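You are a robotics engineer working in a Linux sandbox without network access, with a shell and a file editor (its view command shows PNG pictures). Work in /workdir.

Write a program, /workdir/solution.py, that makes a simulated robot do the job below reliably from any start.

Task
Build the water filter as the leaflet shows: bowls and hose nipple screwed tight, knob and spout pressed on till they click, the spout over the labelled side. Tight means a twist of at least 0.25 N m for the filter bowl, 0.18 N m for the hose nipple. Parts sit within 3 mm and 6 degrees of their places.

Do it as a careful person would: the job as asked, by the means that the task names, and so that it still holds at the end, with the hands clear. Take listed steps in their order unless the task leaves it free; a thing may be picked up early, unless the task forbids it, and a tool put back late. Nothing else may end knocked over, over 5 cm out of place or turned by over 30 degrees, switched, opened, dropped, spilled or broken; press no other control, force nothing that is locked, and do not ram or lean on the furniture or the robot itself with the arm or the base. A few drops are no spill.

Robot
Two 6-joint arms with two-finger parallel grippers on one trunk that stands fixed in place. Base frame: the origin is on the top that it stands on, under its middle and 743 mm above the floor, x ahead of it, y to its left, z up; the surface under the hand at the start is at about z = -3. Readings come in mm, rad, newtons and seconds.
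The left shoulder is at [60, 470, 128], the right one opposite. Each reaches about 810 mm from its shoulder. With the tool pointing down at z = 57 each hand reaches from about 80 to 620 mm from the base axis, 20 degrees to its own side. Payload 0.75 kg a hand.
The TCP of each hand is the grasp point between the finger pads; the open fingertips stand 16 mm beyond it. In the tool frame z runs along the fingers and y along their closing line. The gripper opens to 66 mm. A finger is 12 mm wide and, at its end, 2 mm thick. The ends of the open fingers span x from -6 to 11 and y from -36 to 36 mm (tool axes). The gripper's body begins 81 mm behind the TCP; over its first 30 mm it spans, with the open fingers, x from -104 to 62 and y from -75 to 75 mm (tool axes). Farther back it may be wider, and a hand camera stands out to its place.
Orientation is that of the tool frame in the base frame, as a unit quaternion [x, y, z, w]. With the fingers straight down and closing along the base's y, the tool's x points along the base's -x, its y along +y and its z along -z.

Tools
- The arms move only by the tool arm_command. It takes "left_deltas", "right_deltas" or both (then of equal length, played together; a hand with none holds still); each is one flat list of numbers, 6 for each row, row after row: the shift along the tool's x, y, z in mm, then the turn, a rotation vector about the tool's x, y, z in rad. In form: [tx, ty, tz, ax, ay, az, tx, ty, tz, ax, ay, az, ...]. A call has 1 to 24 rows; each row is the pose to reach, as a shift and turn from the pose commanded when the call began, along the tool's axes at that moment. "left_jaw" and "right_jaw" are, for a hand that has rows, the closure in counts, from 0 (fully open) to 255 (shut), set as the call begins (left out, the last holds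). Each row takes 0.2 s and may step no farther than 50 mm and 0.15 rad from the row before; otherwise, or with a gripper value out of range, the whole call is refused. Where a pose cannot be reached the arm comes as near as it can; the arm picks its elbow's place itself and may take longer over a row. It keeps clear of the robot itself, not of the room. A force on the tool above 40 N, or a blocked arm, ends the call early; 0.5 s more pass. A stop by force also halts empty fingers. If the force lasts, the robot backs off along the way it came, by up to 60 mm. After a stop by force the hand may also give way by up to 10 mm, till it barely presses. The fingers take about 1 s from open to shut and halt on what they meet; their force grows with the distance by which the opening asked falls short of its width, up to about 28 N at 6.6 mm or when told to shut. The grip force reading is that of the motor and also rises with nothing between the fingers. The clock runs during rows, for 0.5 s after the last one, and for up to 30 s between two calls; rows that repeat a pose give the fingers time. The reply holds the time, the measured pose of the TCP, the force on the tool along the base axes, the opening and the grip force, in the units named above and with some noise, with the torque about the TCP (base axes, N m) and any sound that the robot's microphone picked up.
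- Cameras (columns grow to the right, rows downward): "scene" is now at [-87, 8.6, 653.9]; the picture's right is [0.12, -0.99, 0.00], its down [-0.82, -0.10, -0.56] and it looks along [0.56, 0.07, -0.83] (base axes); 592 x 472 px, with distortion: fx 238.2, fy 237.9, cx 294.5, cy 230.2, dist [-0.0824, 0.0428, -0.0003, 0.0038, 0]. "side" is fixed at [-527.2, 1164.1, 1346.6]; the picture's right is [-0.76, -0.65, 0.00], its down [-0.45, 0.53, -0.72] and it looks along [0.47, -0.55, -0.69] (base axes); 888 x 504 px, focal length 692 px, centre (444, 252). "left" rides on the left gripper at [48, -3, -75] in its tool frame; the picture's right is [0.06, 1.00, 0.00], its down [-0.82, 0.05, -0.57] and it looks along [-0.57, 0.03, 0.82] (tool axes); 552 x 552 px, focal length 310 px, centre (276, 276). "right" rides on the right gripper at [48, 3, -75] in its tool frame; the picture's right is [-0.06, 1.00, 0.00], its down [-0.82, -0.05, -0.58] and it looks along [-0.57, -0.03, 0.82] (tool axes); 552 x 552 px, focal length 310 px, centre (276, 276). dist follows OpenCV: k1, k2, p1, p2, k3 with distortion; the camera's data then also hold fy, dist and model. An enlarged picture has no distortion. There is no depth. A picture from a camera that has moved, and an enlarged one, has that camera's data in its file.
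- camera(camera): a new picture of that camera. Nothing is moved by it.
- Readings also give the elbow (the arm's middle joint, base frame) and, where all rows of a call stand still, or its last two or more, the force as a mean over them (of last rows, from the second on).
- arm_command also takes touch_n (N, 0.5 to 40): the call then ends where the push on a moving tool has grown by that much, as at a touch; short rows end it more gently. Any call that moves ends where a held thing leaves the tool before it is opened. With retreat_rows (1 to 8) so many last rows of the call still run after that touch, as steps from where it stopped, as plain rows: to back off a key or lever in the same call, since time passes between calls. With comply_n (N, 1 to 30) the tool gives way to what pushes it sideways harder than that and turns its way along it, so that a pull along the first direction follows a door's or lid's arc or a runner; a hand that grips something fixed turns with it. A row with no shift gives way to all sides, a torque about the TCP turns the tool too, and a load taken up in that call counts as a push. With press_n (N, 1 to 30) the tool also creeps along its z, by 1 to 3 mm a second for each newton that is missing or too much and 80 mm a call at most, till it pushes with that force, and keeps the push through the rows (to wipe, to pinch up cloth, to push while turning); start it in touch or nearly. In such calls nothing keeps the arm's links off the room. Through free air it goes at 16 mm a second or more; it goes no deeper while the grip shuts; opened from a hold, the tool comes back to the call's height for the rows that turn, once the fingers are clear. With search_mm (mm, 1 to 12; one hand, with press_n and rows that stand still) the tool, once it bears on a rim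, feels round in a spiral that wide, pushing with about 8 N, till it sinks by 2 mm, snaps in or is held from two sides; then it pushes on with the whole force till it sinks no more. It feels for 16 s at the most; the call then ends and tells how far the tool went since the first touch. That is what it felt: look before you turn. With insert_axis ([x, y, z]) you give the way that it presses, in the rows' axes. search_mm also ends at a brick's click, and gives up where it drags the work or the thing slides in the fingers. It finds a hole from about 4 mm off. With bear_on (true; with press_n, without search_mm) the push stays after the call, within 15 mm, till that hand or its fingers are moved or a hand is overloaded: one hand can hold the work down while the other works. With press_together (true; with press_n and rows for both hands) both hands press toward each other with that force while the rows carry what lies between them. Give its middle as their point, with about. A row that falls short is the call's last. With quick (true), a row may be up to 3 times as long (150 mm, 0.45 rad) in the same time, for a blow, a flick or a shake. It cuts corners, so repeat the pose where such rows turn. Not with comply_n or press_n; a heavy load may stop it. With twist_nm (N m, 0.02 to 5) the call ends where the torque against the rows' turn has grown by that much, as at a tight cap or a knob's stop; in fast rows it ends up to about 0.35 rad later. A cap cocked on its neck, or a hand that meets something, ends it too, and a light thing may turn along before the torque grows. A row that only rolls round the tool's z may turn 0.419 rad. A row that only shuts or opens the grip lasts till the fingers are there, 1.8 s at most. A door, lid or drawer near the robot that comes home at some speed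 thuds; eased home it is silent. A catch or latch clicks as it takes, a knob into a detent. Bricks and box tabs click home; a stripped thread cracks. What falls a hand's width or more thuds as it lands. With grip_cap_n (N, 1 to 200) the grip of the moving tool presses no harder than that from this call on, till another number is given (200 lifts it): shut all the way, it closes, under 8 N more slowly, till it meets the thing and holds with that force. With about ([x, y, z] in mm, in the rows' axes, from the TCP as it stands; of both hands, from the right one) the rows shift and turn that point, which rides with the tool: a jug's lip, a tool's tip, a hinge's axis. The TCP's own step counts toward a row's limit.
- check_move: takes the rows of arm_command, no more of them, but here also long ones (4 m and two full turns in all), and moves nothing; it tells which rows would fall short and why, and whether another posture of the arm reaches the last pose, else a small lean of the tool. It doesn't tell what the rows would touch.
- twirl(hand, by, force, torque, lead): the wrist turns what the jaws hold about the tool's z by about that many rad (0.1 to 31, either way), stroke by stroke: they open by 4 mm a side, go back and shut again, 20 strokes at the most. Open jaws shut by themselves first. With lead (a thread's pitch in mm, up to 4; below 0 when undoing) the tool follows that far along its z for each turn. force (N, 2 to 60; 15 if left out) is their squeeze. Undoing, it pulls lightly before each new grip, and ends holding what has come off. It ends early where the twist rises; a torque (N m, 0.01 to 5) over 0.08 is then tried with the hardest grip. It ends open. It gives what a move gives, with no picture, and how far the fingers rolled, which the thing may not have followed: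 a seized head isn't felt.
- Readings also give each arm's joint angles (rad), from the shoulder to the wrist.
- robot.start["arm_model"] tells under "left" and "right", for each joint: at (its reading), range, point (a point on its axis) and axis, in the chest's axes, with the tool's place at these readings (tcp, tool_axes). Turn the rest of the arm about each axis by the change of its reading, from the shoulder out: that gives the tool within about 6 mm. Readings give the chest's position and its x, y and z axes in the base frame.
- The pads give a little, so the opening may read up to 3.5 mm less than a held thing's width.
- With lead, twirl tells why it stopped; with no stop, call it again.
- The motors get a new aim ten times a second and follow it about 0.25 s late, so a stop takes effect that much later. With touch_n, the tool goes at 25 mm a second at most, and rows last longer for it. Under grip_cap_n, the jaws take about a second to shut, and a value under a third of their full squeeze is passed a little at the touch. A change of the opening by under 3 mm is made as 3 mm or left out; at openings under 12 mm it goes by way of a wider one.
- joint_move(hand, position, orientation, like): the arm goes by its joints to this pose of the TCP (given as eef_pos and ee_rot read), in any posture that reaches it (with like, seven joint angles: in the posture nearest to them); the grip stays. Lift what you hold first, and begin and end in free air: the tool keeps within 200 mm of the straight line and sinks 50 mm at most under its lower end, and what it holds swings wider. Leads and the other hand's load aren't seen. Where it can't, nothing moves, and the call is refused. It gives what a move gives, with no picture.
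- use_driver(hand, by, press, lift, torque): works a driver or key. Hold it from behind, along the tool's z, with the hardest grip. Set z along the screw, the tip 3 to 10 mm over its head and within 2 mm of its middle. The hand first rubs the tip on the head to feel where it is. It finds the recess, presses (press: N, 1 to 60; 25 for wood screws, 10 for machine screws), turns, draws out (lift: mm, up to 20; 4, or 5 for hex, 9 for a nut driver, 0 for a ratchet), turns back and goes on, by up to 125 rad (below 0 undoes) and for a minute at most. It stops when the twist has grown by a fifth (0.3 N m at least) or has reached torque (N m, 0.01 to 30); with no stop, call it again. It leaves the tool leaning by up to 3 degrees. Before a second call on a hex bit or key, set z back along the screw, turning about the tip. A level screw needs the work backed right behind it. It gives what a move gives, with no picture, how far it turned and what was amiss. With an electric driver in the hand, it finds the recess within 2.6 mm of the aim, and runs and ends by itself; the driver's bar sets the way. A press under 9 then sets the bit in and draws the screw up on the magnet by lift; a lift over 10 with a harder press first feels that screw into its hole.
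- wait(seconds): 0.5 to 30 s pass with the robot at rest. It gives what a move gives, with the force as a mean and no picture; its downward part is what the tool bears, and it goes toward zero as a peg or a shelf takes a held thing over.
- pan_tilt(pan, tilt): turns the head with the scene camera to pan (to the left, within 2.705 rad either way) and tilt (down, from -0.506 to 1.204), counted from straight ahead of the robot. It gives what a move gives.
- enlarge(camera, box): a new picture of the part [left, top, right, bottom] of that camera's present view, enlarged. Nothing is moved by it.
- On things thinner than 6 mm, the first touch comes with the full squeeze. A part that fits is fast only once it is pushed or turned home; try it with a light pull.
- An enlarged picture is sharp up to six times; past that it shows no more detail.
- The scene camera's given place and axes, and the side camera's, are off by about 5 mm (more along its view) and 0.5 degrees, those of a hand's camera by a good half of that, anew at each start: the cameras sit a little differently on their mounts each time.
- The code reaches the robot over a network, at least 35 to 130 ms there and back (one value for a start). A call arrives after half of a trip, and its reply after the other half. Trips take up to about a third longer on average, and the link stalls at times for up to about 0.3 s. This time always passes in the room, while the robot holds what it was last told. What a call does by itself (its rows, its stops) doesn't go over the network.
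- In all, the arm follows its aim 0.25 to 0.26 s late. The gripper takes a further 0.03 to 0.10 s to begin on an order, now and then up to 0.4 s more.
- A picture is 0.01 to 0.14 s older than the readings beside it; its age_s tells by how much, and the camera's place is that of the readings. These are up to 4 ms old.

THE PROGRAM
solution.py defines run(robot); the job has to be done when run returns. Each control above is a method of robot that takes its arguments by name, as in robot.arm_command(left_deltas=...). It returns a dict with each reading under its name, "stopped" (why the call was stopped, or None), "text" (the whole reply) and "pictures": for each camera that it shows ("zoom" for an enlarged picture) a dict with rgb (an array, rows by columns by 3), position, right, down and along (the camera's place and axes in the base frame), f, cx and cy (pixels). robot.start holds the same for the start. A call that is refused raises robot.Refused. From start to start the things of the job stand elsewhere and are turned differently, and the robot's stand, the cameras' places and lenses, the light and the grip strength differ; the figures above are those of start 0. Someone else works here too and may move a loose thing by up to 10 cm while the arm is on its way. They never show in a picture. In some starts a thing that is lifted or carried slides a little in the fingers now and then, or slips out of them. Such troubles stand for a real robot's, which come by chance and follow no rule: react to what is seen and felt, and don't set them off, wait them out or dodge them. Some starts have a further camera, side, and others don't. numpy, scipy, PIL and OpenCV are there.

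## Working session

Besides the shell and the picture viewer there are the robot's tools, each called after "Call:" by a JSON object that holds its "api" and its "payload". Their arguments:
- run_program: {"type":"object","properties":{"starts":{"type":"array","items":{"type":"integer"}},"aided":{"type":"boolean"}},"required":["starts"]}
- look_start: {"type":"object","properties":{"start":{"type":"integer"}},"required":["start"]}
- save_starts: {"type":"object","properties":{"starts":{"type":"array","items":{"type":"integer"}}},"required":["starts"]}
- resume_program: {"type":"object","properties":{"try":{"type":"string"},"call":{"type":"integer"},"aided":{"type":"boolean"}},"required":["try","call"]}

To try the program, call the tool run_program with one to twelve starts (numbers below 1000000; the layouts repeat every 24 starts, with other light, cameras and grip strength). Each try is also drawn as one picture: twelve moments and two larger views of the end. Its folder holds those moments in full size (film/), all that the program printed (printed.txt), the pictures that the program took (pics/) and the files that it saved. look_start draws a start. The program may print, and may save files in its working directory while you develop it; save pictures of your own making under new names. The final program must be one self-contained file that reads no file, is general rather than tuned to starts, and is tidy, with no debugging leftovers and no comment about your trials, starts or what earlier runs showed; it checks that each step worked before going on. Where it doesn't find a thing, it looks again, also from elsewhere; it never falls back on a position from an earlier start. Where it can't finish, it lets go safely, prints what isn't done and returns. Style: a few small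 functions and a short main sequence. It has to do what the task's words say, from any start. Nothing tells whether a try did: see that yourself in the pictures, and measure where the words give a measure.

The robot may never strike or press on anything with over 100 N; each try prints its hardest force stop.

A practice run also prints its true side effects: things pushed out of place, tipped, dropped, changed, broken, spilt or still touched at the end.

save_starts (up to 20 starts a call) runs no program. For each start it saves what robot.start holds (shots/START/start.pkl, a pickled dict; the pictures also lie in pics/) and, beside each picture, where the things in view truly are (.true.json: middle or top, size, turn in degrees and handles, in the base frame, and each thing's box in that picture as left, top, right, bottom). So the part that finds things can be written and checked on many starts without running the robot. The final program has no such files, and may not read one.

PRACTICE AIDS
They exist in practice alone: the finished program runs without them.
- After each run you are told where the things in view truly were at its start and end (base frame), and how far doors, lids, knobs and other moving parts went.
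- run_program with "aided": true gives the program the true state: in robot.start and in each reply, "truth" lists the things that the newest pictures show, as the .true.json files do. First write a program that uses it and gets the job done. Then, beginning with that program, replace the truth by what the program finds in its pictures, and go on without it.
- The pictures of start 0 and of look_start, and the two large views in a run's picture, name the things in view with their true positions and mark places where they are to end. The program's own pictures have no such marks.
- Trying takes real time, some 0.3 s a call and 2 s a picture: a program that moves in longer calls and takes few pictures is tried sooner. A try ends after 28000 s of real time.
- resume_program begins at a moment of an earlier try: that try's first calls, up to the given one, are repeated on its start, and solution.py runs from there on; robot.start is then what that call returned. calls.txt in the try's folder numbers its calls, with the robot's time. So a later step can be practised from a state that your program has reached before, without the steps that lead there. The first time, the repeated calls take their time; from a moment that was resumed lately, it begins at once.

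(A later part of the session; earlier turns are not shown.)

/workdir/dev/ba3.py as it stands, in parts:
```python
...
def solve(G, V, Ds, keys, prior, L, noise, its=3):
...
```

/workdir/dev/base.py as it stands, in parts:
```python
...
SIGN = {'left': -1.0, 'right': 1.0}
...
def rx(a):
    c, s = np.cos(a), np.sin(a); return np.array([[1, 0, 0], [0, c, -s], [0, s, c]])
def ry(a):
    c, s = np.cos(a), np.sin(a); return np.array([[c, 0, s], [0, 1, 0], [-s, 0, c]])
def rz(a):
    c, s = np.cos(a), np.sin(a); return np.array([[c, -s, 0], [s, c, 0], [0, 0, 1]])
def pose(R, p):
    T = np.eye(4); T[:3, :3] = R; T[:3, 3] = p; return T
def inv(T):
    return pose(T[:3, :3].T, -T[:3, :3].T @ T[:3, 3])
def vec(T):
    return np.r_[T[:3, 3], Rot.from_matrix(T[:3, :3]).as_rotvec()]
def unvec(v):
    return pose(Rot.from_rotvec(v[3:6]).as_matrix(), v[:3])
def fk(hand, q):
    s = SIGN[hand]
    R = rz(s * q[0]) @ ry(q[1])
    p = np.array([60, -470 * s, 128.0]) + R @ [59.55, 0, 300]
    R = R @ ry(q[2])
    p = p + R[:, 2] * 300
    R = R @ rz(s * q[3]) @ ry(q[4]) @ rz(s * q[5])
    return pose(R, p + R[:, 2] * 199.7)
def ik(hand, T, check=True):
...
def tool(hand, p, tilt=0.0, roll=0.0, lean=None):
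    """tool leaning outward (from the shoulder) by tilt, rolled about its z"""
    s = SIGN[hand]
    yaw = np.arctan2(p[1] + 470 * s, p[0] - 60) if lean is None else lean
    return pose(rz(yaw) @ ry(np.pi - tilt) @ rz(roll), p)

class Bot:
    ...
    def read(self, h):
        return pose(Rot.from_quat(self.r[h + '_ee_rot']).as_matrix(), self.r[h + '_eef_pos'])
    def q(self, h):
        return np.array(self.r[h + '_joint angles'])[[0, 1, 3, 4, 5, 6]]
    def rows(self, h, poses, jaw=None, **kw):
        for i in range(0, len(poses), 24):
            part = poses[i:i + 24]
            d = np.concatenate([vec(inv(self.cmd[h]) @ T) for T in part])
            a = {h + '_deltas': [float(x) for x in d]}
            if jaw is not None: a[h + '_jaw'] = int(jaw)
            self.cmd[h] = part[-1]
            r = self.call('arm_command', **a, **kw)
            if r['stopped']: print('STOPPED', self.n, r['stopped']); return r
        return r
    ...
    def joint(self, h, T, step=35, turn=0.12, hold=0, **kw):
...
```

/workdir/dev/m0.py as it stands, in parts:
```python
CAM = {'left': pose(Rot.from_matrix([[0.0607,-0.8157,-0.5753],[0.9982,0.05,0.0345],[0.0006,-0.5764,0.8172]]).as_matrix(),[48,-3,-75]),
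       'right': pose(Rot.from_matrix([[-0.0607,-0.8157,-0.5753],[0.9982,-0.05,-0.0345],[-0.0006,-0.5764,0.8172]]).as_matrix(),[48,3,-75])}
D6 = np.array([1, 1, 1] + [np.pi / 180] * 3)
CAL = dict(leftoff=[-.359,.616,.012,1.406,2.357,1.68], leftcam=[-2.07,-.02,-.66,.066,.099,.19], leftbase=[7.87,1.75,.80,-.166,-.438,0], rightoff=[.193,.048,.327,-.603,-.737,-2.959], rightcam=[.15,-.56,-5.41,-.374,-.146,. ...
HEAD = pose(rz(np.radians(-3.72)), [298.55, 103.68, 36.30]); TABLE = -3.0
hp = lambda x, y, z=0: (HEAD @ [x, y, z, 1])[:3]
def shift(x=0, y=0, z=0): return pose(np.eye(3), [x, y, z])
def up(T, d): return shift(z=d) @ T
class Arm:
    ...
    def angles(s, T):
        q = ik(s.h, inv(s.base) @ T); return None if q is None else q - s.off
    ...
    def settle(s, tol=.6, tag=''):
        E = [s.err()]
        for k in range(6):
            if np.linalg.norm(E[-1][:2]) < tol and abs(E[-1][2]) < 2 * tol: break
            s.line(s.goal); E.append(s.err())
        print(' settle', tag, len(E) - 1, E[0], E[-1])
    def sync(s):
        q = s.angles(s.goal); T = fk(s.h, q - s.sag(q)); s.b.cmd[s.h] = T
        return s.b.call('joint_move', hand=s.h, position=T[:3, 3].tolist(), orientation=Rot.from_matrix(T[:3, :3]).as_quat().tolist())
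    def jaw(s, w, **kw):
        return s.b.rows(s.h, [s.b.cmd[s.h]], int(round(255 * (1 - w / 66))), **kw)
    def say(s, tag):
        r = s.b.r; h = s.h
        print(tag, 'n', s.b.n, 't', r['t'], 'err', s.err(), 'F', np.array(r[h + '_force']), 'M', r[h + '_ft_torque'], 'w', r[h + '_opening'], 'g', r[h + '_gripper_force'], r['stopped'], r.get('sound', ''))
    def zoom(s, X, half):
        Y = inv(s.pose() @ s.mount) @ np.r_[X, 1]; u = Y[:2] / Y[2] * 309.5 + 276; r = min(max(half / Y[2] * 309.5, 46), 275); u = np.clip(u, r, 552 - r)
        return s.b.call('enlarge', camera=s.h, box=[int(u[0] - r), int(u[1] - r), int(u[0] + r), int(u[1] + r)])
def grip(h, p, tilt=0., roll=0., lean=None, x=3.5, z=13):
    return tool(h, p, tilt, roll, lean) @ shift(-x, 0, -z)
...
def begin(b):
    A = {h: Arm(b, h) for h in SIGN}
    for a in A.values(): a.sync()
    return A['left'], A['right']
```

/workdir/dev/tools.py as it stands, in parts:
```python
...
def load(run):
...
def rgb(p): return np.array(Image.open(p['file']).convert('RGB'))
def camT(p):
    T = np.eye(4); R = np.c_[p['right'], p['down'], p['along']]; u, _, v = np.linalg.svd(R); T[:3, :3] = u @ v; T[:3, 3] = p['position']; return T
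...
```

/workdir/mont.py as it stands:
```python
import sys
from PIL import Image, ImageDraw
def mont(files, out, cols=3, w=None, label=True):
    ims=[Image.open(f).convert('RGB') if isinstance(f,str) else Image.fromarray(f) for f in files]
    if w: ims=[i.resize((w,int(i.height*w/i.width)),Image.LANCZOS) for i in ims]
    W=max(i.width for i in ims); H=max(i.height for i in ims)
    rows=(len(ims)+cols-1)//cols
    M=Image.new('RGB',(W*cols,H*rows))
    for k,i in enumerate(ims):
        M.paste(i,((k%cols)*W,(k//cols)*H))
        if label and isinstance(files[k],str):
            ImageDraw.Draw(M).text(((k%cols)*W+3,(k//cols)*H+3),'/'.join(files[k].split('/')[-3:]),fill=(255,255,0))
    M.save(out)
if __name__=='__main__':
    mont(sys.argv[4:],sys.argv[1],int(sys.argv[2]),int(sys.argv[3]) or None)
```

View /workdir/tmp/a.png

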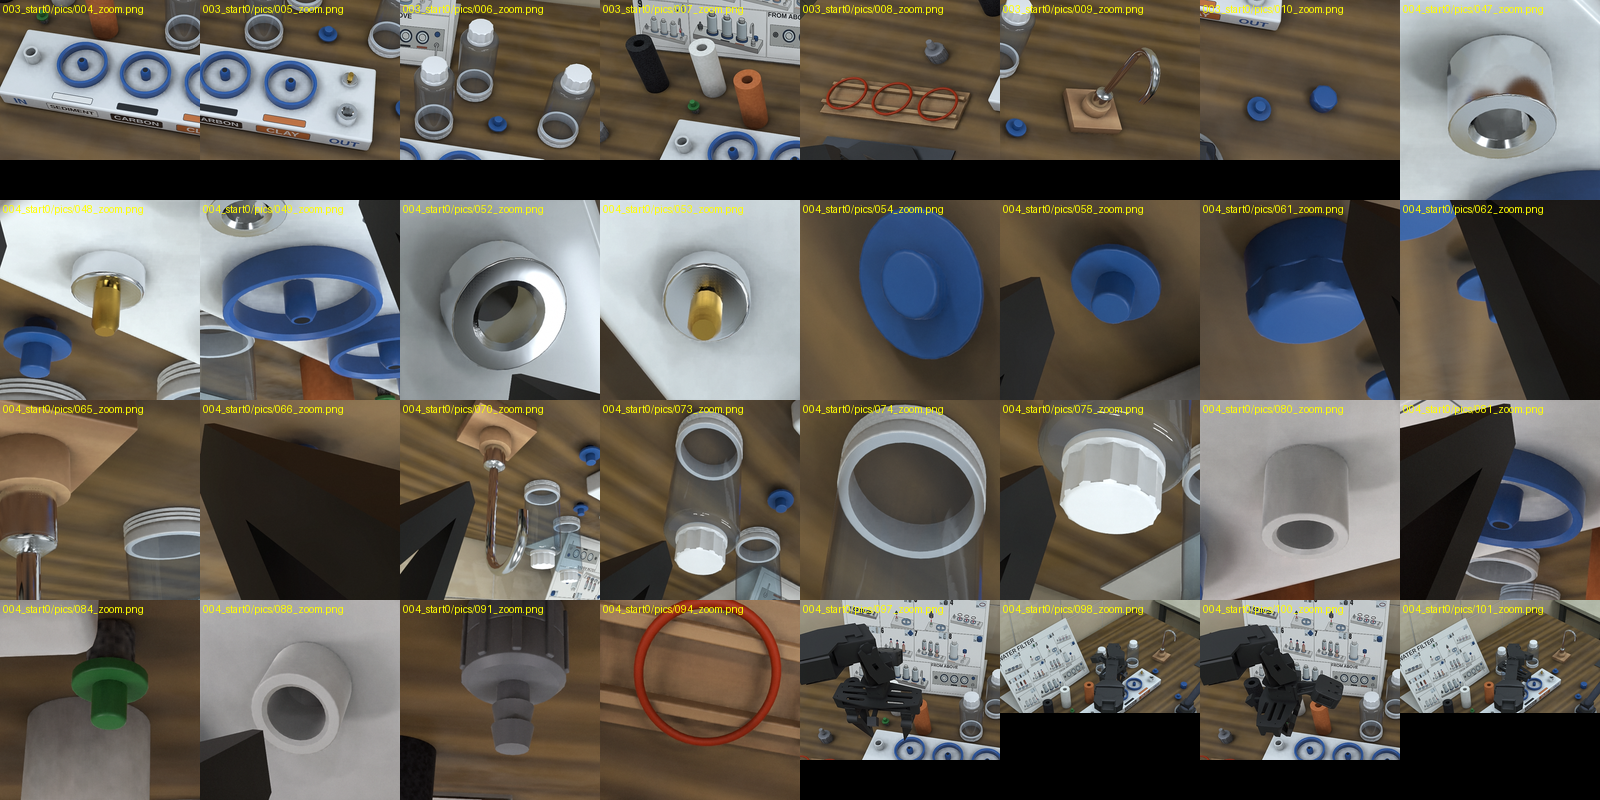

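```bash
cd /workdir; python3 mont.py tmp/a.png 2 700 runs/003_start0/pics/008_zoom.png runs/003_start0/pics/009_zoom.png runs/004_start0/pics/094_zoom.png runs/004_start0/pics/070_zoom.png; python3 - <<'E'
import json
for t in json.load(open('/workdir/shots/0/pics/000_scene.true.json'))['things']:
    if 'spout' in t['name']: print(t)
print({k:v for k,v in json.load(open('/workdir/shots/0/pics/000_scene.true.json')).items() if k!='things'})
E
```

```text
{'name': 'filter spout', 'centre': [307.0, -303.0, 107.0], 'size': [26.0, 83.0, 178.0], 'yaw': -87.0, 'tilt': 2, 'foot_top_z': [17.0, 197.0], 'box': [406, 213, 440, 245]}
{'time_s': 0.0}
```

View /workdir/tmp/a.png

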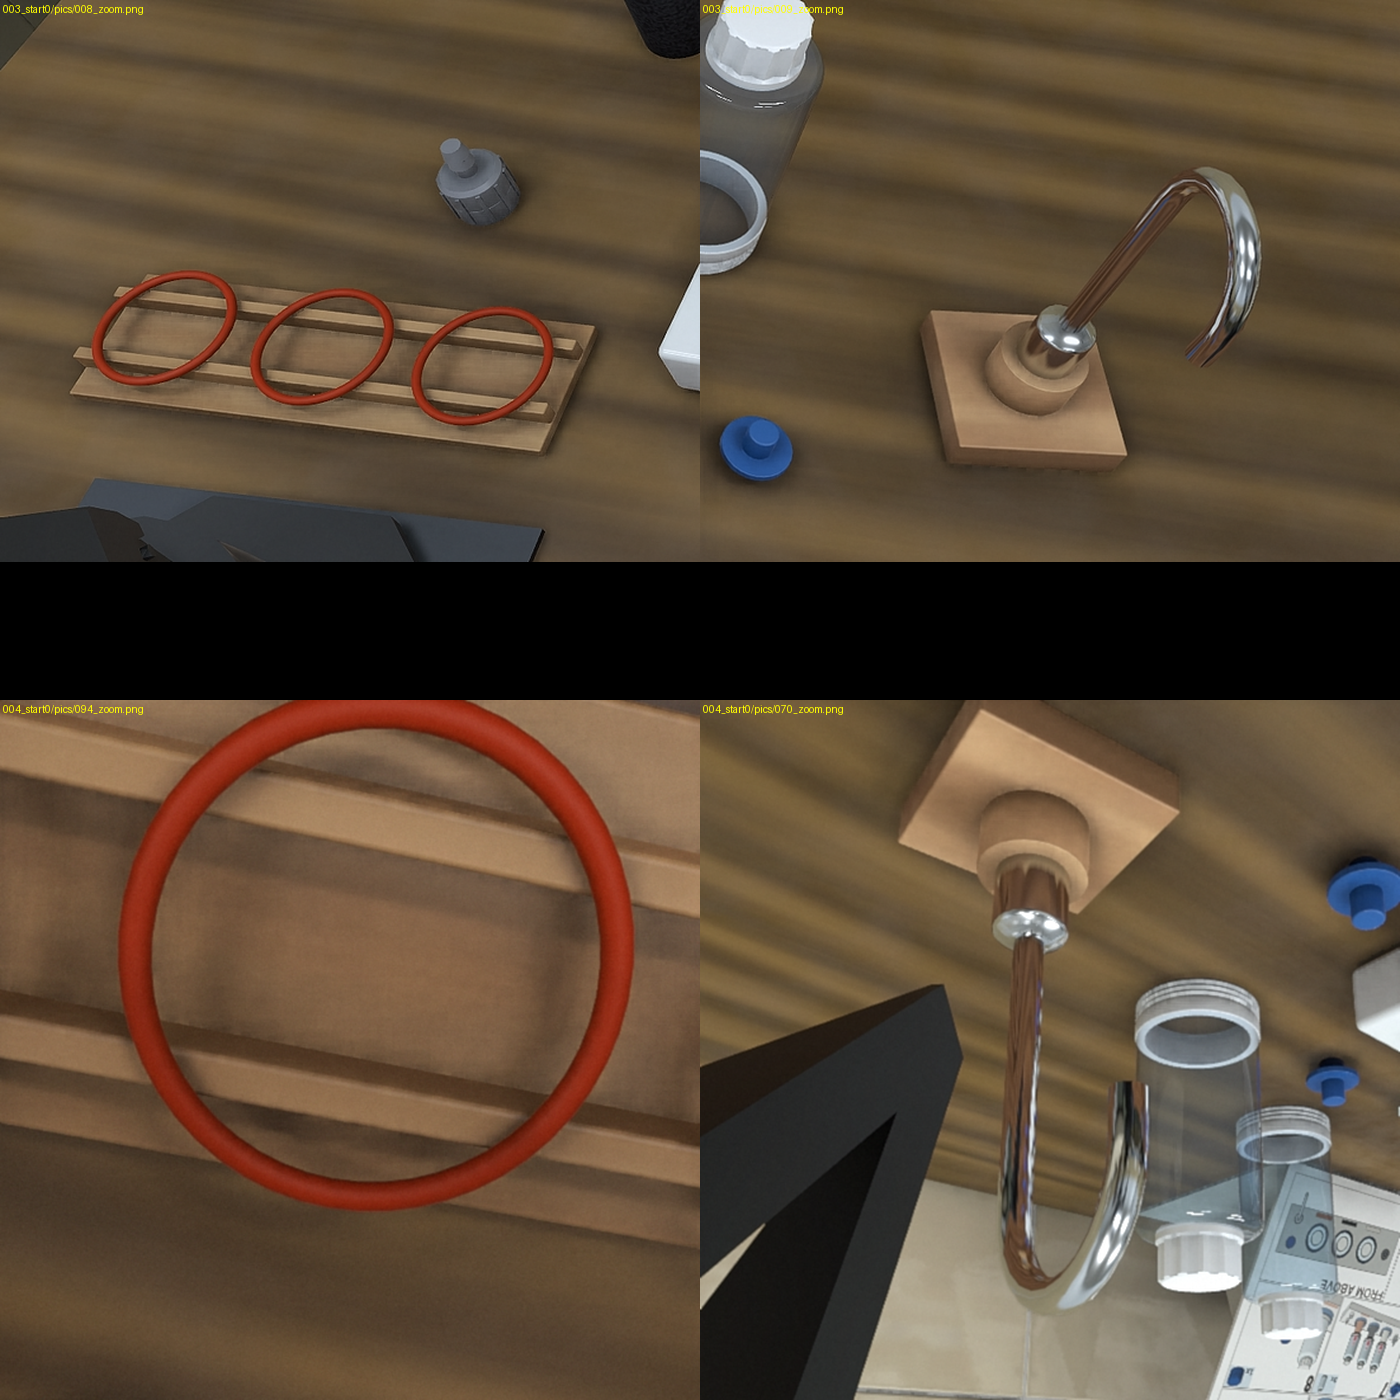

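```bash
cd /workdir/dev; cat > sp.py <<'E'
from tools import *
from base import *
from scipy.optimize import least_squares
exec(open('m0.py').read())
def camw(p):
    T=camT(p); h=p['cam']
    if h=='scene': return T@unvec(np.array([4.9,1.61,2.86,.268,-.196,0])*D6)
    S=shift(60,-470*SIGN[h],128); q=ik(h,T@inv(CAM[h]),False)
    return S@unvec(CAL[h+'base']*D6)@inv(S)@fk(h,q+np.radians(CAL[h+'off']))@CAM[h]@unvec(CAL[h+'cam']*D6)
def proj(p,P):
    Y=(P-p['T'][:3,3])@p['T'][:3,:3]; return Y[...,:2]/Y[...,2:]*p['f']+[p['cx']-.5,p['cy']-.5]
def ray(p,u): d=p['T'][:3,:3]@[(u[0]+.5-p['cx'])/p['f'],(u[1]+.5-p['cy'])/p['f'],1]; return p['T'][:3,3],d/np.linalg.norm(d)
def tri(L):
    A=sum(np.eye(3)-np.outer(d,d) for o,d in L); return np.linalg.solve(A,sum((np.eye(3)-np.outer(d,d))@o for o,d in L))
if __name__=='__main__':
    P={p['file'].split('/')[-3][:3]+p['file'].split('/')[-1][:3]:p for r in (3,4) for p in load(r)[1] if p['cam']!='side'}
    for p in P.values(): p['T']=camw(p)
    a,b=P['003009'],P['004070']; ka=rgb(a).shape[1]/700; kb=rgb(b).shape[1]/700
    for n,u,v in (('collar top',(365,331),(329,231)),('tip',(494,357),(429,385)),('boss top',(345,353),(333,170))):
        print(n,tri([ray(a,np.array(u)*ka),ray(b,np.array(v)*kb)]))
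    print([k for k,p in P.items() if p['cam']!='scene' and (abs(proj(p,np.array([320,-303,150.]))-276)<250).all()])
    def line(g):
        x,y,z,yaw,tx,ty,z1,Ra,end,r,rc,hc=g
        s=[(0,0,t) for t in np.linspace(40,z1,30)]+[(Ra-Ra*np.cos(t),0,z1+Ra*np.sin(t)) for t in np.linspace(0,np.pi,30)[1:]]+[(2*Ra,0,z1-t) for t in np.linspace(0,end,6)[1:]]
        T=pose(rz(yaw)@rx(tx)@ry(ty),[x,y,z]); return np.array(s)@T[:3,:3].T+T[:3,3],T
    def sil(g,p):
        C,T=line(g); t=np.gradient(C,axis=0); n=np.cross(t,C-p['T'][:3,3]); n/=np.linalg.norm(n,axis=1)[:,None]
        return np.r_[C+n*g[9],C-n*g[9]],np.r_[n,-n]
    g=np.array([338.5,-304.6,17,np.radians(183),0,.035,140,32,15,5.5,13,20])
    V=[a,b]+[P[k] for k in P if P[k]['cam']=='right' and P[k]['kind']!='zoom' and (abs(proj(P[k],np.array([320,-303,150.]))-276)<200).all()]
    for L in (5,4,3,2,1.5,1):
        E=[]
        for p in V:
            X,N=sil(g,p); u=proj(p,X); n=proj(p,X+N*.1)-u; k=np.linalg.norm(n,axis=1)*10; n/=k[:,None]/10; s=np.linspace(-1,1,41)*max(L*k.mean(),2)
            im=cv2.GaussianBlur(rgb(p).astype(np.float32),(0,0),.8); sm=lambda q: cv2.remap(im,q[...,0].astype(np.float32),q[...,1].astype(np.float32),cv2.INTER_LINEAR)
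            Q=u[:,None]+n[:,None]*s[None,:,None]; d=np.linalg.norm(sm(Q+n[:,None])-sm(Q-n[:,None]),axis=2); j=np.argmax(np.minimum(d,40)*(1-.3*(s/s[-1])**2)+.1*d,1)
            E.append((p,u+n*s[j,None],n,k))
        f=lambda g:np.concatenate([((proj(p,sil(g,p)[0])-e)*n).sum(1)/k**.5 for p,e,n,k in E]+[[g[2]-17,g[8]-15,g[10]-13,g[11]-20]])
        g=least_squares(f,g,loss='cauchy',f_scale=L*.3,x_scale='jac').x; print(g[:3],np.degrees(g[3:6]),g[6:])
    I=[]
    for p in V[:3]:
        im=rgb(p); T=line(g)[1]; an=np.linspace(0,6.28,30)
        for X in np.r_[sil(g,p)[0],np.concatenate([np.c_[r*np.cos(an),r*np.sin(an),z+0*an]@T[:3,:3].T+T[:3,3] for r,z in((13,14),(13,34))])]: cv2.circle(im,tuple(np.round(proj(p,X)*16).astype(int)),16,(0,255,0),-1,cv2.LINE_AA,4)
        I.append(im)
    mont(I[:2],'/workdir/tmp/a.png',2,780)
E
python3 sp.py
```

```text
collar top [ 336.67 -301.57   57.33]
tip [ 271.3  -304.81  139.94]
boss top [ 338.59 -301.98   32.89]
['003012', '003020', '003031', '003041', '003056', '003058', '003074', '004064', '004069', '004070']
[ 339.45 -301.44   17.33] [183.2   -0.38   2.51] [140.87  31.61  15.14   4.13  13.    20.  ]
[ 340.51 -300.55   14.58] [183.31  -0.49   2.9 ] [144.2   31.74  14.96   3.8   13.    20.  ]
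[ 341.69 -300.61   19.85] [183.49  -0.32   3.35] [139.53  31.89  15.02   3.74  13.    20.  ]
[ 341.56 -300.8    22.53] [183.44  -0.25   3.35] [137.    31.89  14.92   3.73  13.    20.  ]
[ 341.69 -300.94   24.94] [183.45  -0.18   3.42] [134.69  31.9   14.95   3.75  13.    20.  ]
[ 341.51 -301.05   26.14] [183.42  -0.13   3.4 ] [133.61  31.86  14.95   3.72  13.    20.  ]
```

View /workdir/tmp/a.png

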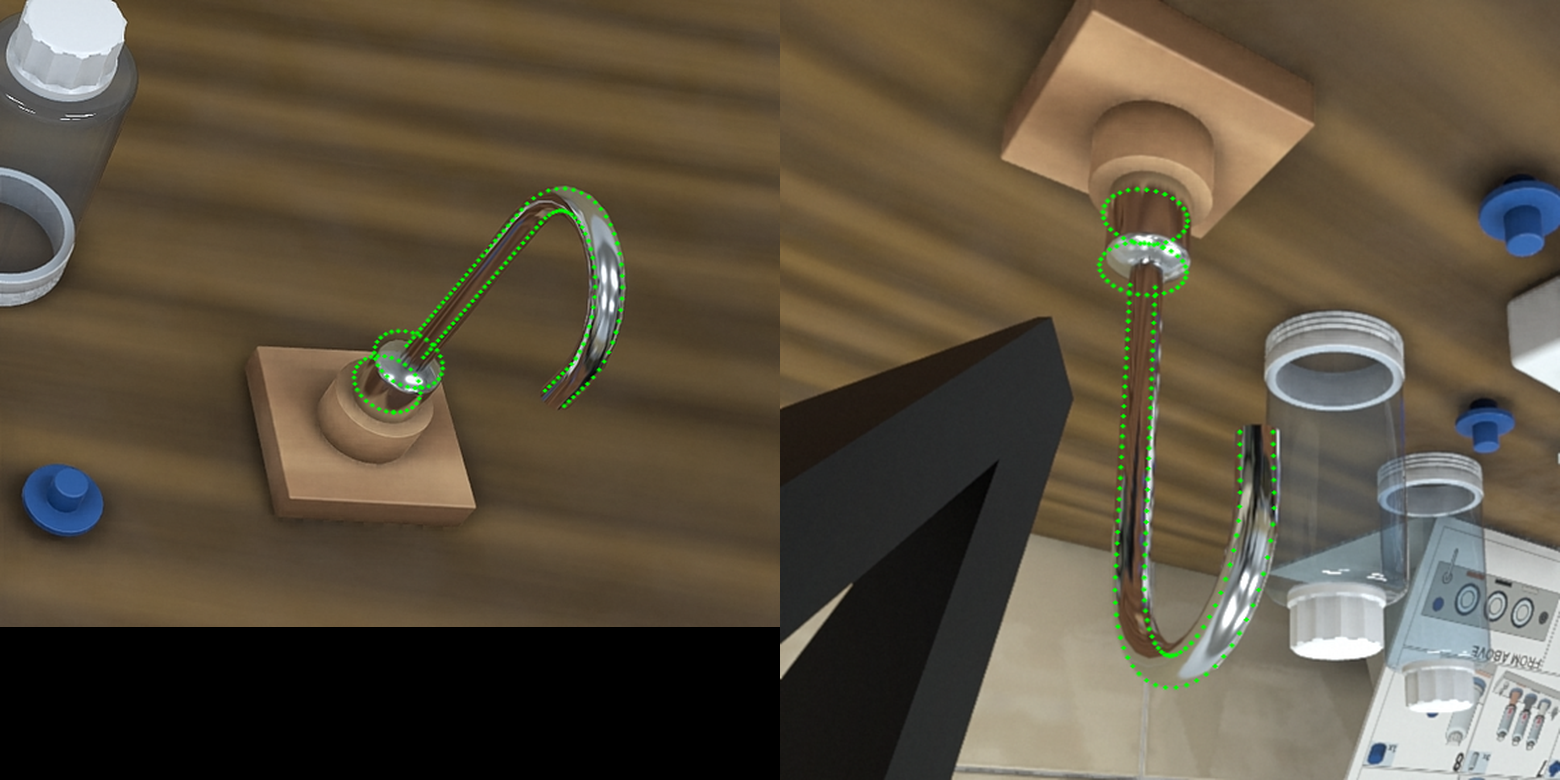

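```bash
cd /workdir
cat > dev/x0.py <<'E'
def about(c, a): return shift(*c) @ pose(rz(a), [0, 0, 0]) @ shift(*-np.array(c))
def tr(r, name, near):
    T = [t for t in (r.get('truth') or []) if name in t['name']]
    if not T: print('  none'); return
    t = min(T, key=lambda t: np.linalg.norm(np.array(t['centre']) - near)); print('  truth', t['name'], t['centre'], 'head', (inv(HEAD) @ np.r_[t['centre'], 1])[:3], 'yaw', t['yaw'], 'tilt', t['tilt'])
def pick(a, G, w, lift, pre=30, cap=200):
    a.joint(up(G, lift), jaw=255 * (1 - w / 66)); a.line(up(G, pre)); a.settle(1., 'pre'); a.line(G, step=12)
    a.jaw(0, grip_cap_n=cap); a.say('shut'); a.line(up(G, lift), step=20)
def put(a, P, hi, pre, name, X, half, zs=(0,)):
    a.joint(up(P, hi)); a.line(up(P, pre + 4)); a.settle(.8, 'pre'); tr(a.zoom(X, half), name, X)
    for z in zs: a.line(up(P, z), step=5, learn=False); a.say('z %.1f' % z); news(a.b.r)
def news(r):
    x = [l for l in r['text'].split('\n') if not l.startswith(('left_', 'right_', 'chest', 'head', 'left joints', 'right joints', 't:'))]
    if x: print('  NEWS', x)
def leave(a, w, hi, name, X, half):
    a.jaw(w); news(a.b.r); a.line(up(a.goal, hi)); tr(a.zoom(X, half), name, X)
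def screw(a, P, c, z, w, name, twist):
    b = a.b; q = a.angles(up(P, z))
    for stroke in range(7):
        n = 14; A = b.cmd[a.h]
        r = b.rows(a.h, [A @ pose(rz(.41 * k), [0, 0, 0]) for k in range(1, n + 1)], twist_nm=twist); news(r)
        rolled = (a.read()[5] - q[5]) * SIGN[a.h]; zz = a.pose()[2, 3] - P[2, 3]
        print('stroke', stroke, 'rolled %.2f z %.1f' % (rolled, zz), 'F', r[a.h + '_force'], 'M', r[a.h + '_ft_torque'], r[a.h + '_opening'], r['t'])
        b.cmd[a.h] = A @ pose(rz(rolled), [0, 0, 0])
        tr(a.zoom(c, 45), name, c)
        if r['stopped']: break
        a.jaw(w); A = b.cmd[a.h]; b.rows(a.h, [A @ pose(rz(-rolled * k / 15), [0, 0, 0]) for k in range(1, 16)])
        a.goal = up(P, zz); a.settle(.8); a.jaw(0); a.line(up(P, zz - 2.5), learn=False)
    a.goal = a.pose()
E
cat > dev/e6.py <<'E'
def main(b):
    L, R = begin(b)
    R.line(up(R.goal, 100)); R.joint(tool('right', [250, -560, 300]))
    for k, (c, y) in enumerate((((239, 414), 101), ((241, 495), 0), ((242, 575), -101))):
        if k == 1: continue
        O = shift(*c, 16.1); G = grip('left', [c[0], c[1] + 30.3, 16.1 + 1], 0, 0, 0.)
        pick(L, G, 14, 80, 15, cap=(200, 0, 8)[k])
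        X = hp(0, y, 0); P = shift(*X) @ pose(rz(-.6), [0, 0, 0]) @ inv(O) @ G
        put(L, P, 60, 25, 'seal', X, 50, (18,)); leave(L, 14, 50, 'seal', X, 50)
    G = grip('left', [412, 197, TABLE + 92], .35); pick(L, G, 60, 90, 25)
    X = hp(0, -101, 0); P = grip('left', X + [0, 0, 92], .35); put(L, P, 50, 22, 'clay', X + [0, 0, 50], 70, (10, 0, -2)); leave(L, 60, 60, 'clay', X + [0, 0, 50], 70)
    L.joint(tool('left', [250, 560, 300]))
    G = grip('right', [290, -177, TABLE + 20], .35); pick(R, G, 30, 190, 25)
    X = hp(0, -101, 106.2 - 10.7); P = grip('right', X + [0, 0, 20], .35); put(R, P, 50, 14, 'plug', X + [0, 0, 10], 40, (5, 0, -2)); leave(R, 30, 50, 'plug', X + [0, 0, 10], 40)
    G = grip('right', [425, -155, TABLE + 137], .5); pick(R, G, 60, 185, 25)
    X = hp(0, -101, 0); P = grip('right', X + [0, 0, 137], .5); put(R, P, 145, 128, 'bowl', X + [0, 0, 110], 80, (60, 20)); R.settle(.8); tr(R.zoom(X + [0, 0, 50], 80), 'bowl', X)
    for z in (14, 10, 7, 4): R.line(up(P, z), step=5, learn=False); R.say('z %.1f' % z); news(b.r)
    z = R.pose()[2, 3] - P[2, 3]; R.line(up(P, z), learn=False); leave(R, 60, 30, 'bowl', X + [0, 0, 110], 80)
    P = grip('right', X + [0, 0, 137], 0, -2.85, x=0); R.joint(up(P, z + 25)); R.line(up(P, z)); R.settle(.8); R.jaw(0); R.line(up(P, z - 2), learn=False)
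    screw(R, P, X + [0, 0, 137], z, 56, 'bowl', .3); R.jaw(60); R.line(up(R.goal, 35)); R.joint(grip('right', [250, -200, 250])); R.sync()
    G = grip('right', [119, -180, TABLE + 13]); pick(R, G, 50, 110, 25)
    X = hp(26.5, -188.3, 0); P = grip('right', X + [0, 0, 13], .3) if 0 else grip('right', X + [0, 0, 13]); put(R, P, 60, 23, 'knob', X + [0, 0, 20], 40, (18, 14, 11, 8, 5, 2, -1)); R.line(up(P, 8), learn=False); leave(R, 50, 60, 'knob', X + [0, 0, 20], 40)
    O = pose(rz(np.radians(183)) @ ry(.035), [338.3, -301.6, 17]); G = O @ pose(ry(np.pi), [0, 0, 125]) @ pose(rz(np.pi), [0, 0, 0]) @ shift(-3.5, 0, -13)
    R.line(up(R.goal, 120)); pick(R, G, 40, 75, 60); tr(R.zoom((R.pose() @ [0, 0, 70, 1])[:3], 90), 'spout', [300, -300, 100])
    X = hp(-37.3, -188.2, 0); P = pose(rz(np.radians(180 - 3.72)), X) @ inv(O) @ G
    put(R, P, 70, 22, 'spout', X + [0, 0, 30], 50, (16, 12, 8, 4, 1, -2, -5)); R.line(up(P, 2), learn=False); leave(R, 40, 70, 'spout', X + [0, 0, 60], 90)
E
cat dev/base.py dev/m0.py dev/x0.py dev/e6.py > solution.py
```

```text
(no output)
```

Call:
{"api": "run_program", "payload": {"starts": [0], "aided": true}}

```text
start 0: the program crashed; ended at 63 s after 55 calls; force stops 0; side effects: none; picture: runs/010_start0/film.png
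truly, at the start (base frame, mm): rubber seal middle [242.0, 575.0, 16.0], turned -91.0 degrees; sediment cartridge middle [477.0, 290.0, 50.0], turned -60.0 degrees; end plug middle [95.0, -93.0, 11.0], turned -56.0 degrees; rubber seal middle [241.0, 495.0, 16.0], turned -91.0 degrees; carbon cartridge middle [475.0, 401.0, 50.0], turned -105.0 degrees; end plug middle [423.0, -52.0, 11.0], turned -90.0 degrees; rubber seal middle [239.0, 414.0, 16.0], turned -91.0 degrees; clay cartridge middle [412.0, 197.0, 50.0], turned -95.0 degrees; end plug middle [290.0, -177.0, 11.0], turned -107.0 degrees; inlet sieve middle [418.0, 310.0, 12.0], turned -73.0 degrees; filter bowl middle [416.0, 57.0, 72.0], turned -60.0 degrees; filter bowl middle [510.0, -7.0, 72.0], turned -99.0 degrees; filter bowl middle [425.0, -155.0, 72.0], turned -55.0 degrees; hose nipple middle [345.0, 463.0, 21.0], turned -108.0 degrees; filter tap knob middle [119.0, -180.0, 9.0], turned -65.0 degrees; filter spout middle [307.0, -303.0, 107.0], turned -87.0 degrees
truly, at the end (base frame, mm): rubber seal middle [292.0, 5.0, 41.0], turned -125.0 degrees; sediment cartridge middle [477.0, 290.0, 50.0], turned -60.0 degrees; end plug middle [95.0, -93.0, 11.0], turned -56.0 degrees; rubber seal middle [240.0, 495.0, 16.0], turned -91.0 degrees; carbon cartridge middle [475.0, 401.0, 50.0], turned -105.0 degrees; end plug middle [423.0, -52.0, 11.0], turned -90.0 degrees; rubber seal middle [306.0, 204.0, 40.0], turned -126.0 degrees; clay cartridge middle [293.0, 3.0, 89.0], turned -121.0 degrees; end plug middle [290.0, -177.0, 11.0], turned -107.0 degrees; inlet sieve middle [418.0, 310.0, 12.0], turned -73.0 degrees; filter bowl middle [404.0, 46.0, 72.0], turned -27.0 degrees; filter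 bowl middle [510.0, -7.0, 72.0], turned -99.0 degrees; filter bowl middle [425.0, -155.0, 72.0], turned -55.0 degrees; hose nipple middle [345.0, 463.0, 21.0], turned -108.0 degrees; filter tap knob middle [119.0, -180.0, 9.0], turned -65.0 degrees; filter spout middle [307.0, -303.0, 107.0], turned -87.0 degrees
07, 0.08, -0.05] w 4.5 g 9.6 None 
  truth rubber seal [292.0, 5.0, 41.0] head [ -0.13 -98.9    4.7 ] yaw -125.0 tilt 6
 settle pre 2 [-1.31  1.16 -2.23  0.25  0.03  0.16] [-0.12 -0.09  0.95  0.09 -0.04  0.13]
shut n 45 t 53.8 err [-1.43  0.04 -0.97 -0.23 -0.2  -0.05] F [ 0.5 -0.8  3.5] M [0.05, 0.17, -0.04] w 44.0 g 28.0 None 
 settle pre 1 [-0.35  1.48 -0.79  0.23  0.25 -0.12] [-0.18  0.39  1.2  -0.09 -0.22  0.14]
  truth clay cartridge [293.0, 2.0, 118.0] head [   1.06 -101.83   81.7 ] yaw -121.0 tilt 1
z 10.0 n 51 t 60.6 err [-1.46  0.14 -0.24 -0.04  0.1  -0.47] F [ 0.2 -1.1  0.8] M [0.12, 0.05, 0.0] w 44.0 g 27.9 None 
z 0.0 n 52 t 61.6 err [-0.45  0.55 -0.24  0.04  0.07 -0.15] F [ 0.2 -0.7  1.9] M [0.17, 0.1, -0.11] w 44.0 g 28.0 None 
z -2.0 n 53 t 62.4 err [-0.42  0.09  0.06  0.14  0.   -0.13] F [-0.2 -0.2  2.6] M [0.22, 0.21, -0.13] w 44.0 g 27.9 None 
Traceback (most recent call last):
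  File "solution.py", line 98, in run
    try: main(b)
         ~~~~^^^
  File "solution.py", line 218, in main
    X = hp(0, -101, 0); P = grip('left', X + [0, 0, 92], .35); put(L, P, 50, 22, 'clay', X + [0, 0, 50], 70, (10, 0, -2)); leave(L, 60, 60, 'clay', X + [0, 0, 50], 70)
                                                                                                                           ~~~~~^^^^^^^^^^^^^^^^^^^^^^^^^^^^^^^^^^^^^^^
  File "solution.py", line 194, in leave
    a.jaw(w); news(a.b.r); a.line(up(a.goal, hi)); tr(a.zoom(X, half), name, X)
                           ~~~~~~^^^^^^^^^^^^^^^^
  File "solution.py", line 143, in line
    return s.follow([s.angles(A @ unvec(v * (i + 1) / n)) for i in range(n)], **kw)
           ~~~~~~~~^^^^^^^^^^^^^^^^^^^^^^^^^^^^^^^^^^^^^^^^^^^^^^^^^^^^^^^^^^^^^^^^
  File "solution.py", line 137, in follow
    r = s.b.rows(s.h, P, jaw, **kw); s.goal = s.base @ fk(s.h, Q[-1] + s.off)
  File "solution.py", line 77, in rows
    r = self.call('arm_command', **a, **kw)
  File "solution.py", line 62, in call
    r = getattr(self.robot, name)(**kw); self.n += 1
Refused: row 1 steps farther than a row can; nothing moved
```

```bash
cd /workdir; d=$(ls -d runs/* | tail -1); grep -v settle $d/printed.txt | cut -c1-190 | head -90;  python3 mont.py tmp/a.png 6 260 $(ls $d/pics/*zoom.png | head -30)
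```

```text
shut n 10 t 11.8 err [-0.83  0.3  -1.6  -0.05  0.37  0.03] F [-1.  -1.3  1.2] M [-0.06, -0.1, 0.0] w 4.0 g 27.9 None 
  truth rubber seal [305.0, 205.0, 68.0] head [ -0.14 101.53  31.7 ] yaw -126.0 tilt 0
z 18.0 n 18 t 20.1 err [ 0.38 -0.64 -2.36  0.   -0.25 -0.07] F [1.4 0.1 3.4] M [0.03, 0.12, -0.08] w 4.0 g 28.0 None 
  truth rubber seal [306.0, 204.0, 40.0] head [  0.93 100.59   3.7 ] yaw -126.0 tilt 4
shut n 25 t 30.2 err [-0.48 -1.03 -1.71 -0.12  0.07 -0.07] F [2.1 2.6 6.2] M [-0.19, 0.18, -0.07] w 4.5 g 9.3 None 
  truth rubber seal [292.0, 3.0, 67.0] head [  -0.   -100.89   30.7 ] yaw -125.0 tilt 2
z 18.0 n 36 t 44.2 err [ 0.15  1.27  1.28 -0.03 -0.11 -0.04] F [-0.1 -1.2  3.2] M [0.07, 0.08, -0.05] w 4.5 g 9.6 None 
  truth rubber seal [292.0, 5.0, 41.0] head [ -0.13 -98.9    4.7 ] yaw -125.0 tilt 6
shut n 45 t 53.8 err [-1.43  0.04 -0.97 -0.23 -0.2  -0.05] F [ 0.5 -0.8  3.5] M [0.05, 0.17, -0.04] w 44.0 g 28.0 None 
  truth clay cartridge [293.0, 2.0, 118.0] head [   1.06 -101.83   81.7 ] yaw -121.0 tilt 1
z 10.0 n 51 t 60.6 err [-1.46  0.14 -0.24 -0.04  0.1  -0.47] F [ 0.2 -1.1  0.8] M [0.12, 0.05, 0.0] w 44.0 g 27.9 None 
z 0.0 n 52 t 61.6 err [-0.45  0.55 -0.24  0.04  0.07 -0.15] F [ 0.2 -0.7  1.9] M [0.17, 0.1, -0.11] w 44.0 g 28.0 None 
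z -2.0 n 53 t 62.4 err [-0.42  0.09  0.06  0.14  0.   -0.13] F [-0.2 -0.2  2.6] M [0.22, 0.21, -0.13] w 44.0 g 27.9 None 
Traceback (most recent call last):
  File "solution.py", line 98, in run
    try: main(b)
         ~~~~^^^
  File "solution.py", line 218, in main
    X = hp(0, -101, 0); P = grip('left', X + [0, 0, 92], .35); put(L, P, 50, 22, 'clay', X + [0, 0, 50], 70, (10, 0, -2)); leave(L, 60, 60, 'clay', X + [0, 0, 50], 70)
                                                                                                                           ~~~~~^^^^^^^^^^^^^^^^^^^^^^^^^^^^^^^^^^^^^^^
  File "solution.py", line 194, in leave
    a.jaw(w); news(a.b.r); a.line(up(a.goal, hi)); tr(a.zoom(X, half), name, X)
                           ~~~~~~^^^^^^^^^^^^^^^^
  File "solution.py", line 143, in line
    return s.follow([s.angles(A @ unvec(v * (i + 1) / n)) for i in range(n)], **kw)
           ~~~~~~~~^^^^^^^^^^^^^^^^^^^^^^^^^^^^^^^^^^^^^^^^^^^^^^^^^^^^^^^^^^^^^^^^
  File "solution.py", line 137, in follow
    r = s.b.rows(s.h, P, jaw, **kw); s.goal = s.base @ fk(s.h, Q[-1] + s.off)
  File "solution.py", line 77, in rows
    r = self.call('arm_command', **a, **kw)
  File "solution.py", line 62, in call
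    r = getattr(self.robot, name)(**kw); self.n += 1
Refused: row 1 steps farther than a row can; nothing moved
```

View /workdir/tmp/a.png

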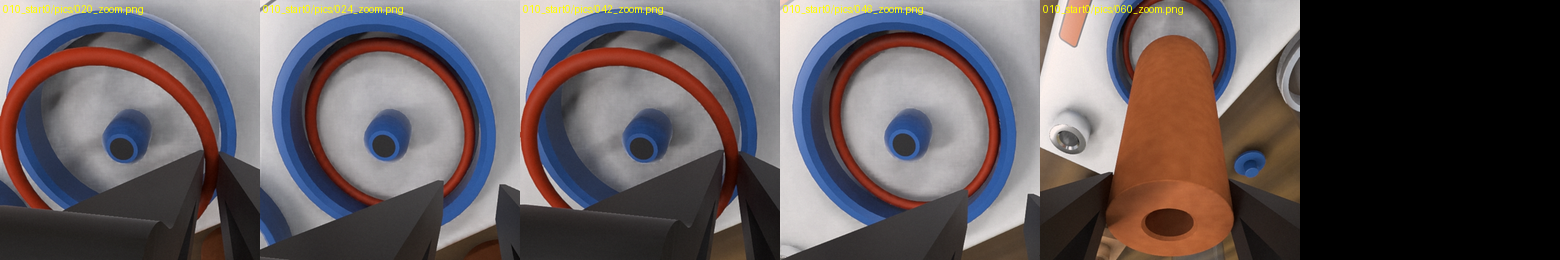

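```bash
cd /workdir; python3 mont.py tmp/a.png 2 780 runs/010_start0/pics/024_zoom.png runs/010_start0/pics/046_zoom.png
```

```text
(no output)
```

View /workdir/tmp/a.png

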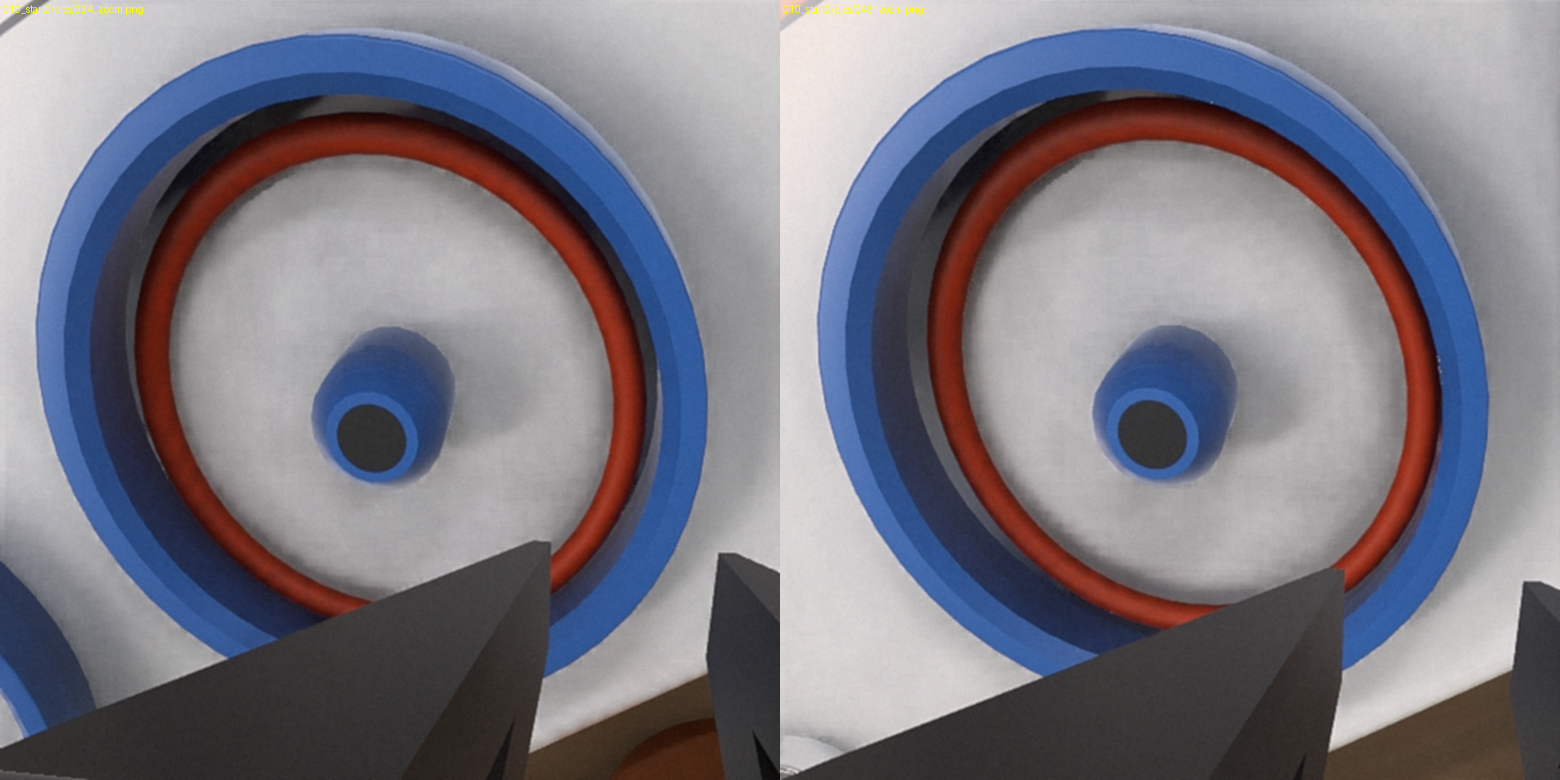

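```bash
cd /workdir
python3 - <<'E'
s=open('dev/base.py').read()
s=s.replace("""    def rows(self, h, poses, jaw=None, **kw):
""","""    def rows(self, h, poses, jaw=None, **kw):
        P = []
        for A, B in zip([self.cmd[h]] + poses, poses):
            v = vec(inv(A) @ B); n = 1 if np.abs(v[:5]).max() < 1e-6 else int(max(np.linalg.norm(v[:3]) / 48, np.linalg.norm(v[3:]) / .145)) + 1
            P += [A @ unvec(v * (i + 1) / n) for i in range(n)]
        poses = P
""")
open('dev/base.py','w').write(s)
s=open('dev/e6.py').read()
s=s.replace("leave(L, 14, 50, 'seal', X, 50)","""L.jaw(14); L.line(up(P, 40), jaw=255); tr(L.zoom(X, 50), 'seal', X)
        Q = P @ shift(0, -1.5, 0)
        for z in (20, 12, 8, 6): L.line(up(Q, z), step=6, learn=False); L.say('tamp %d' % z)
        L.line(up(Q, 50), jaw=0); tr(L.zoom(X, 50), 'seal', X)""")
s=s.replace("pick(L, G, 60, 90, 25)","pick(L, G, 60, 90, 25); L.joint(grip('left', [290, 170, 190], .35))")
open('dev/e6.py','w').write(s)
E
cat dev/base.py dev/m0.py dev/x0.py dev/e6.py > solution.py
```

```text
(no output)
```

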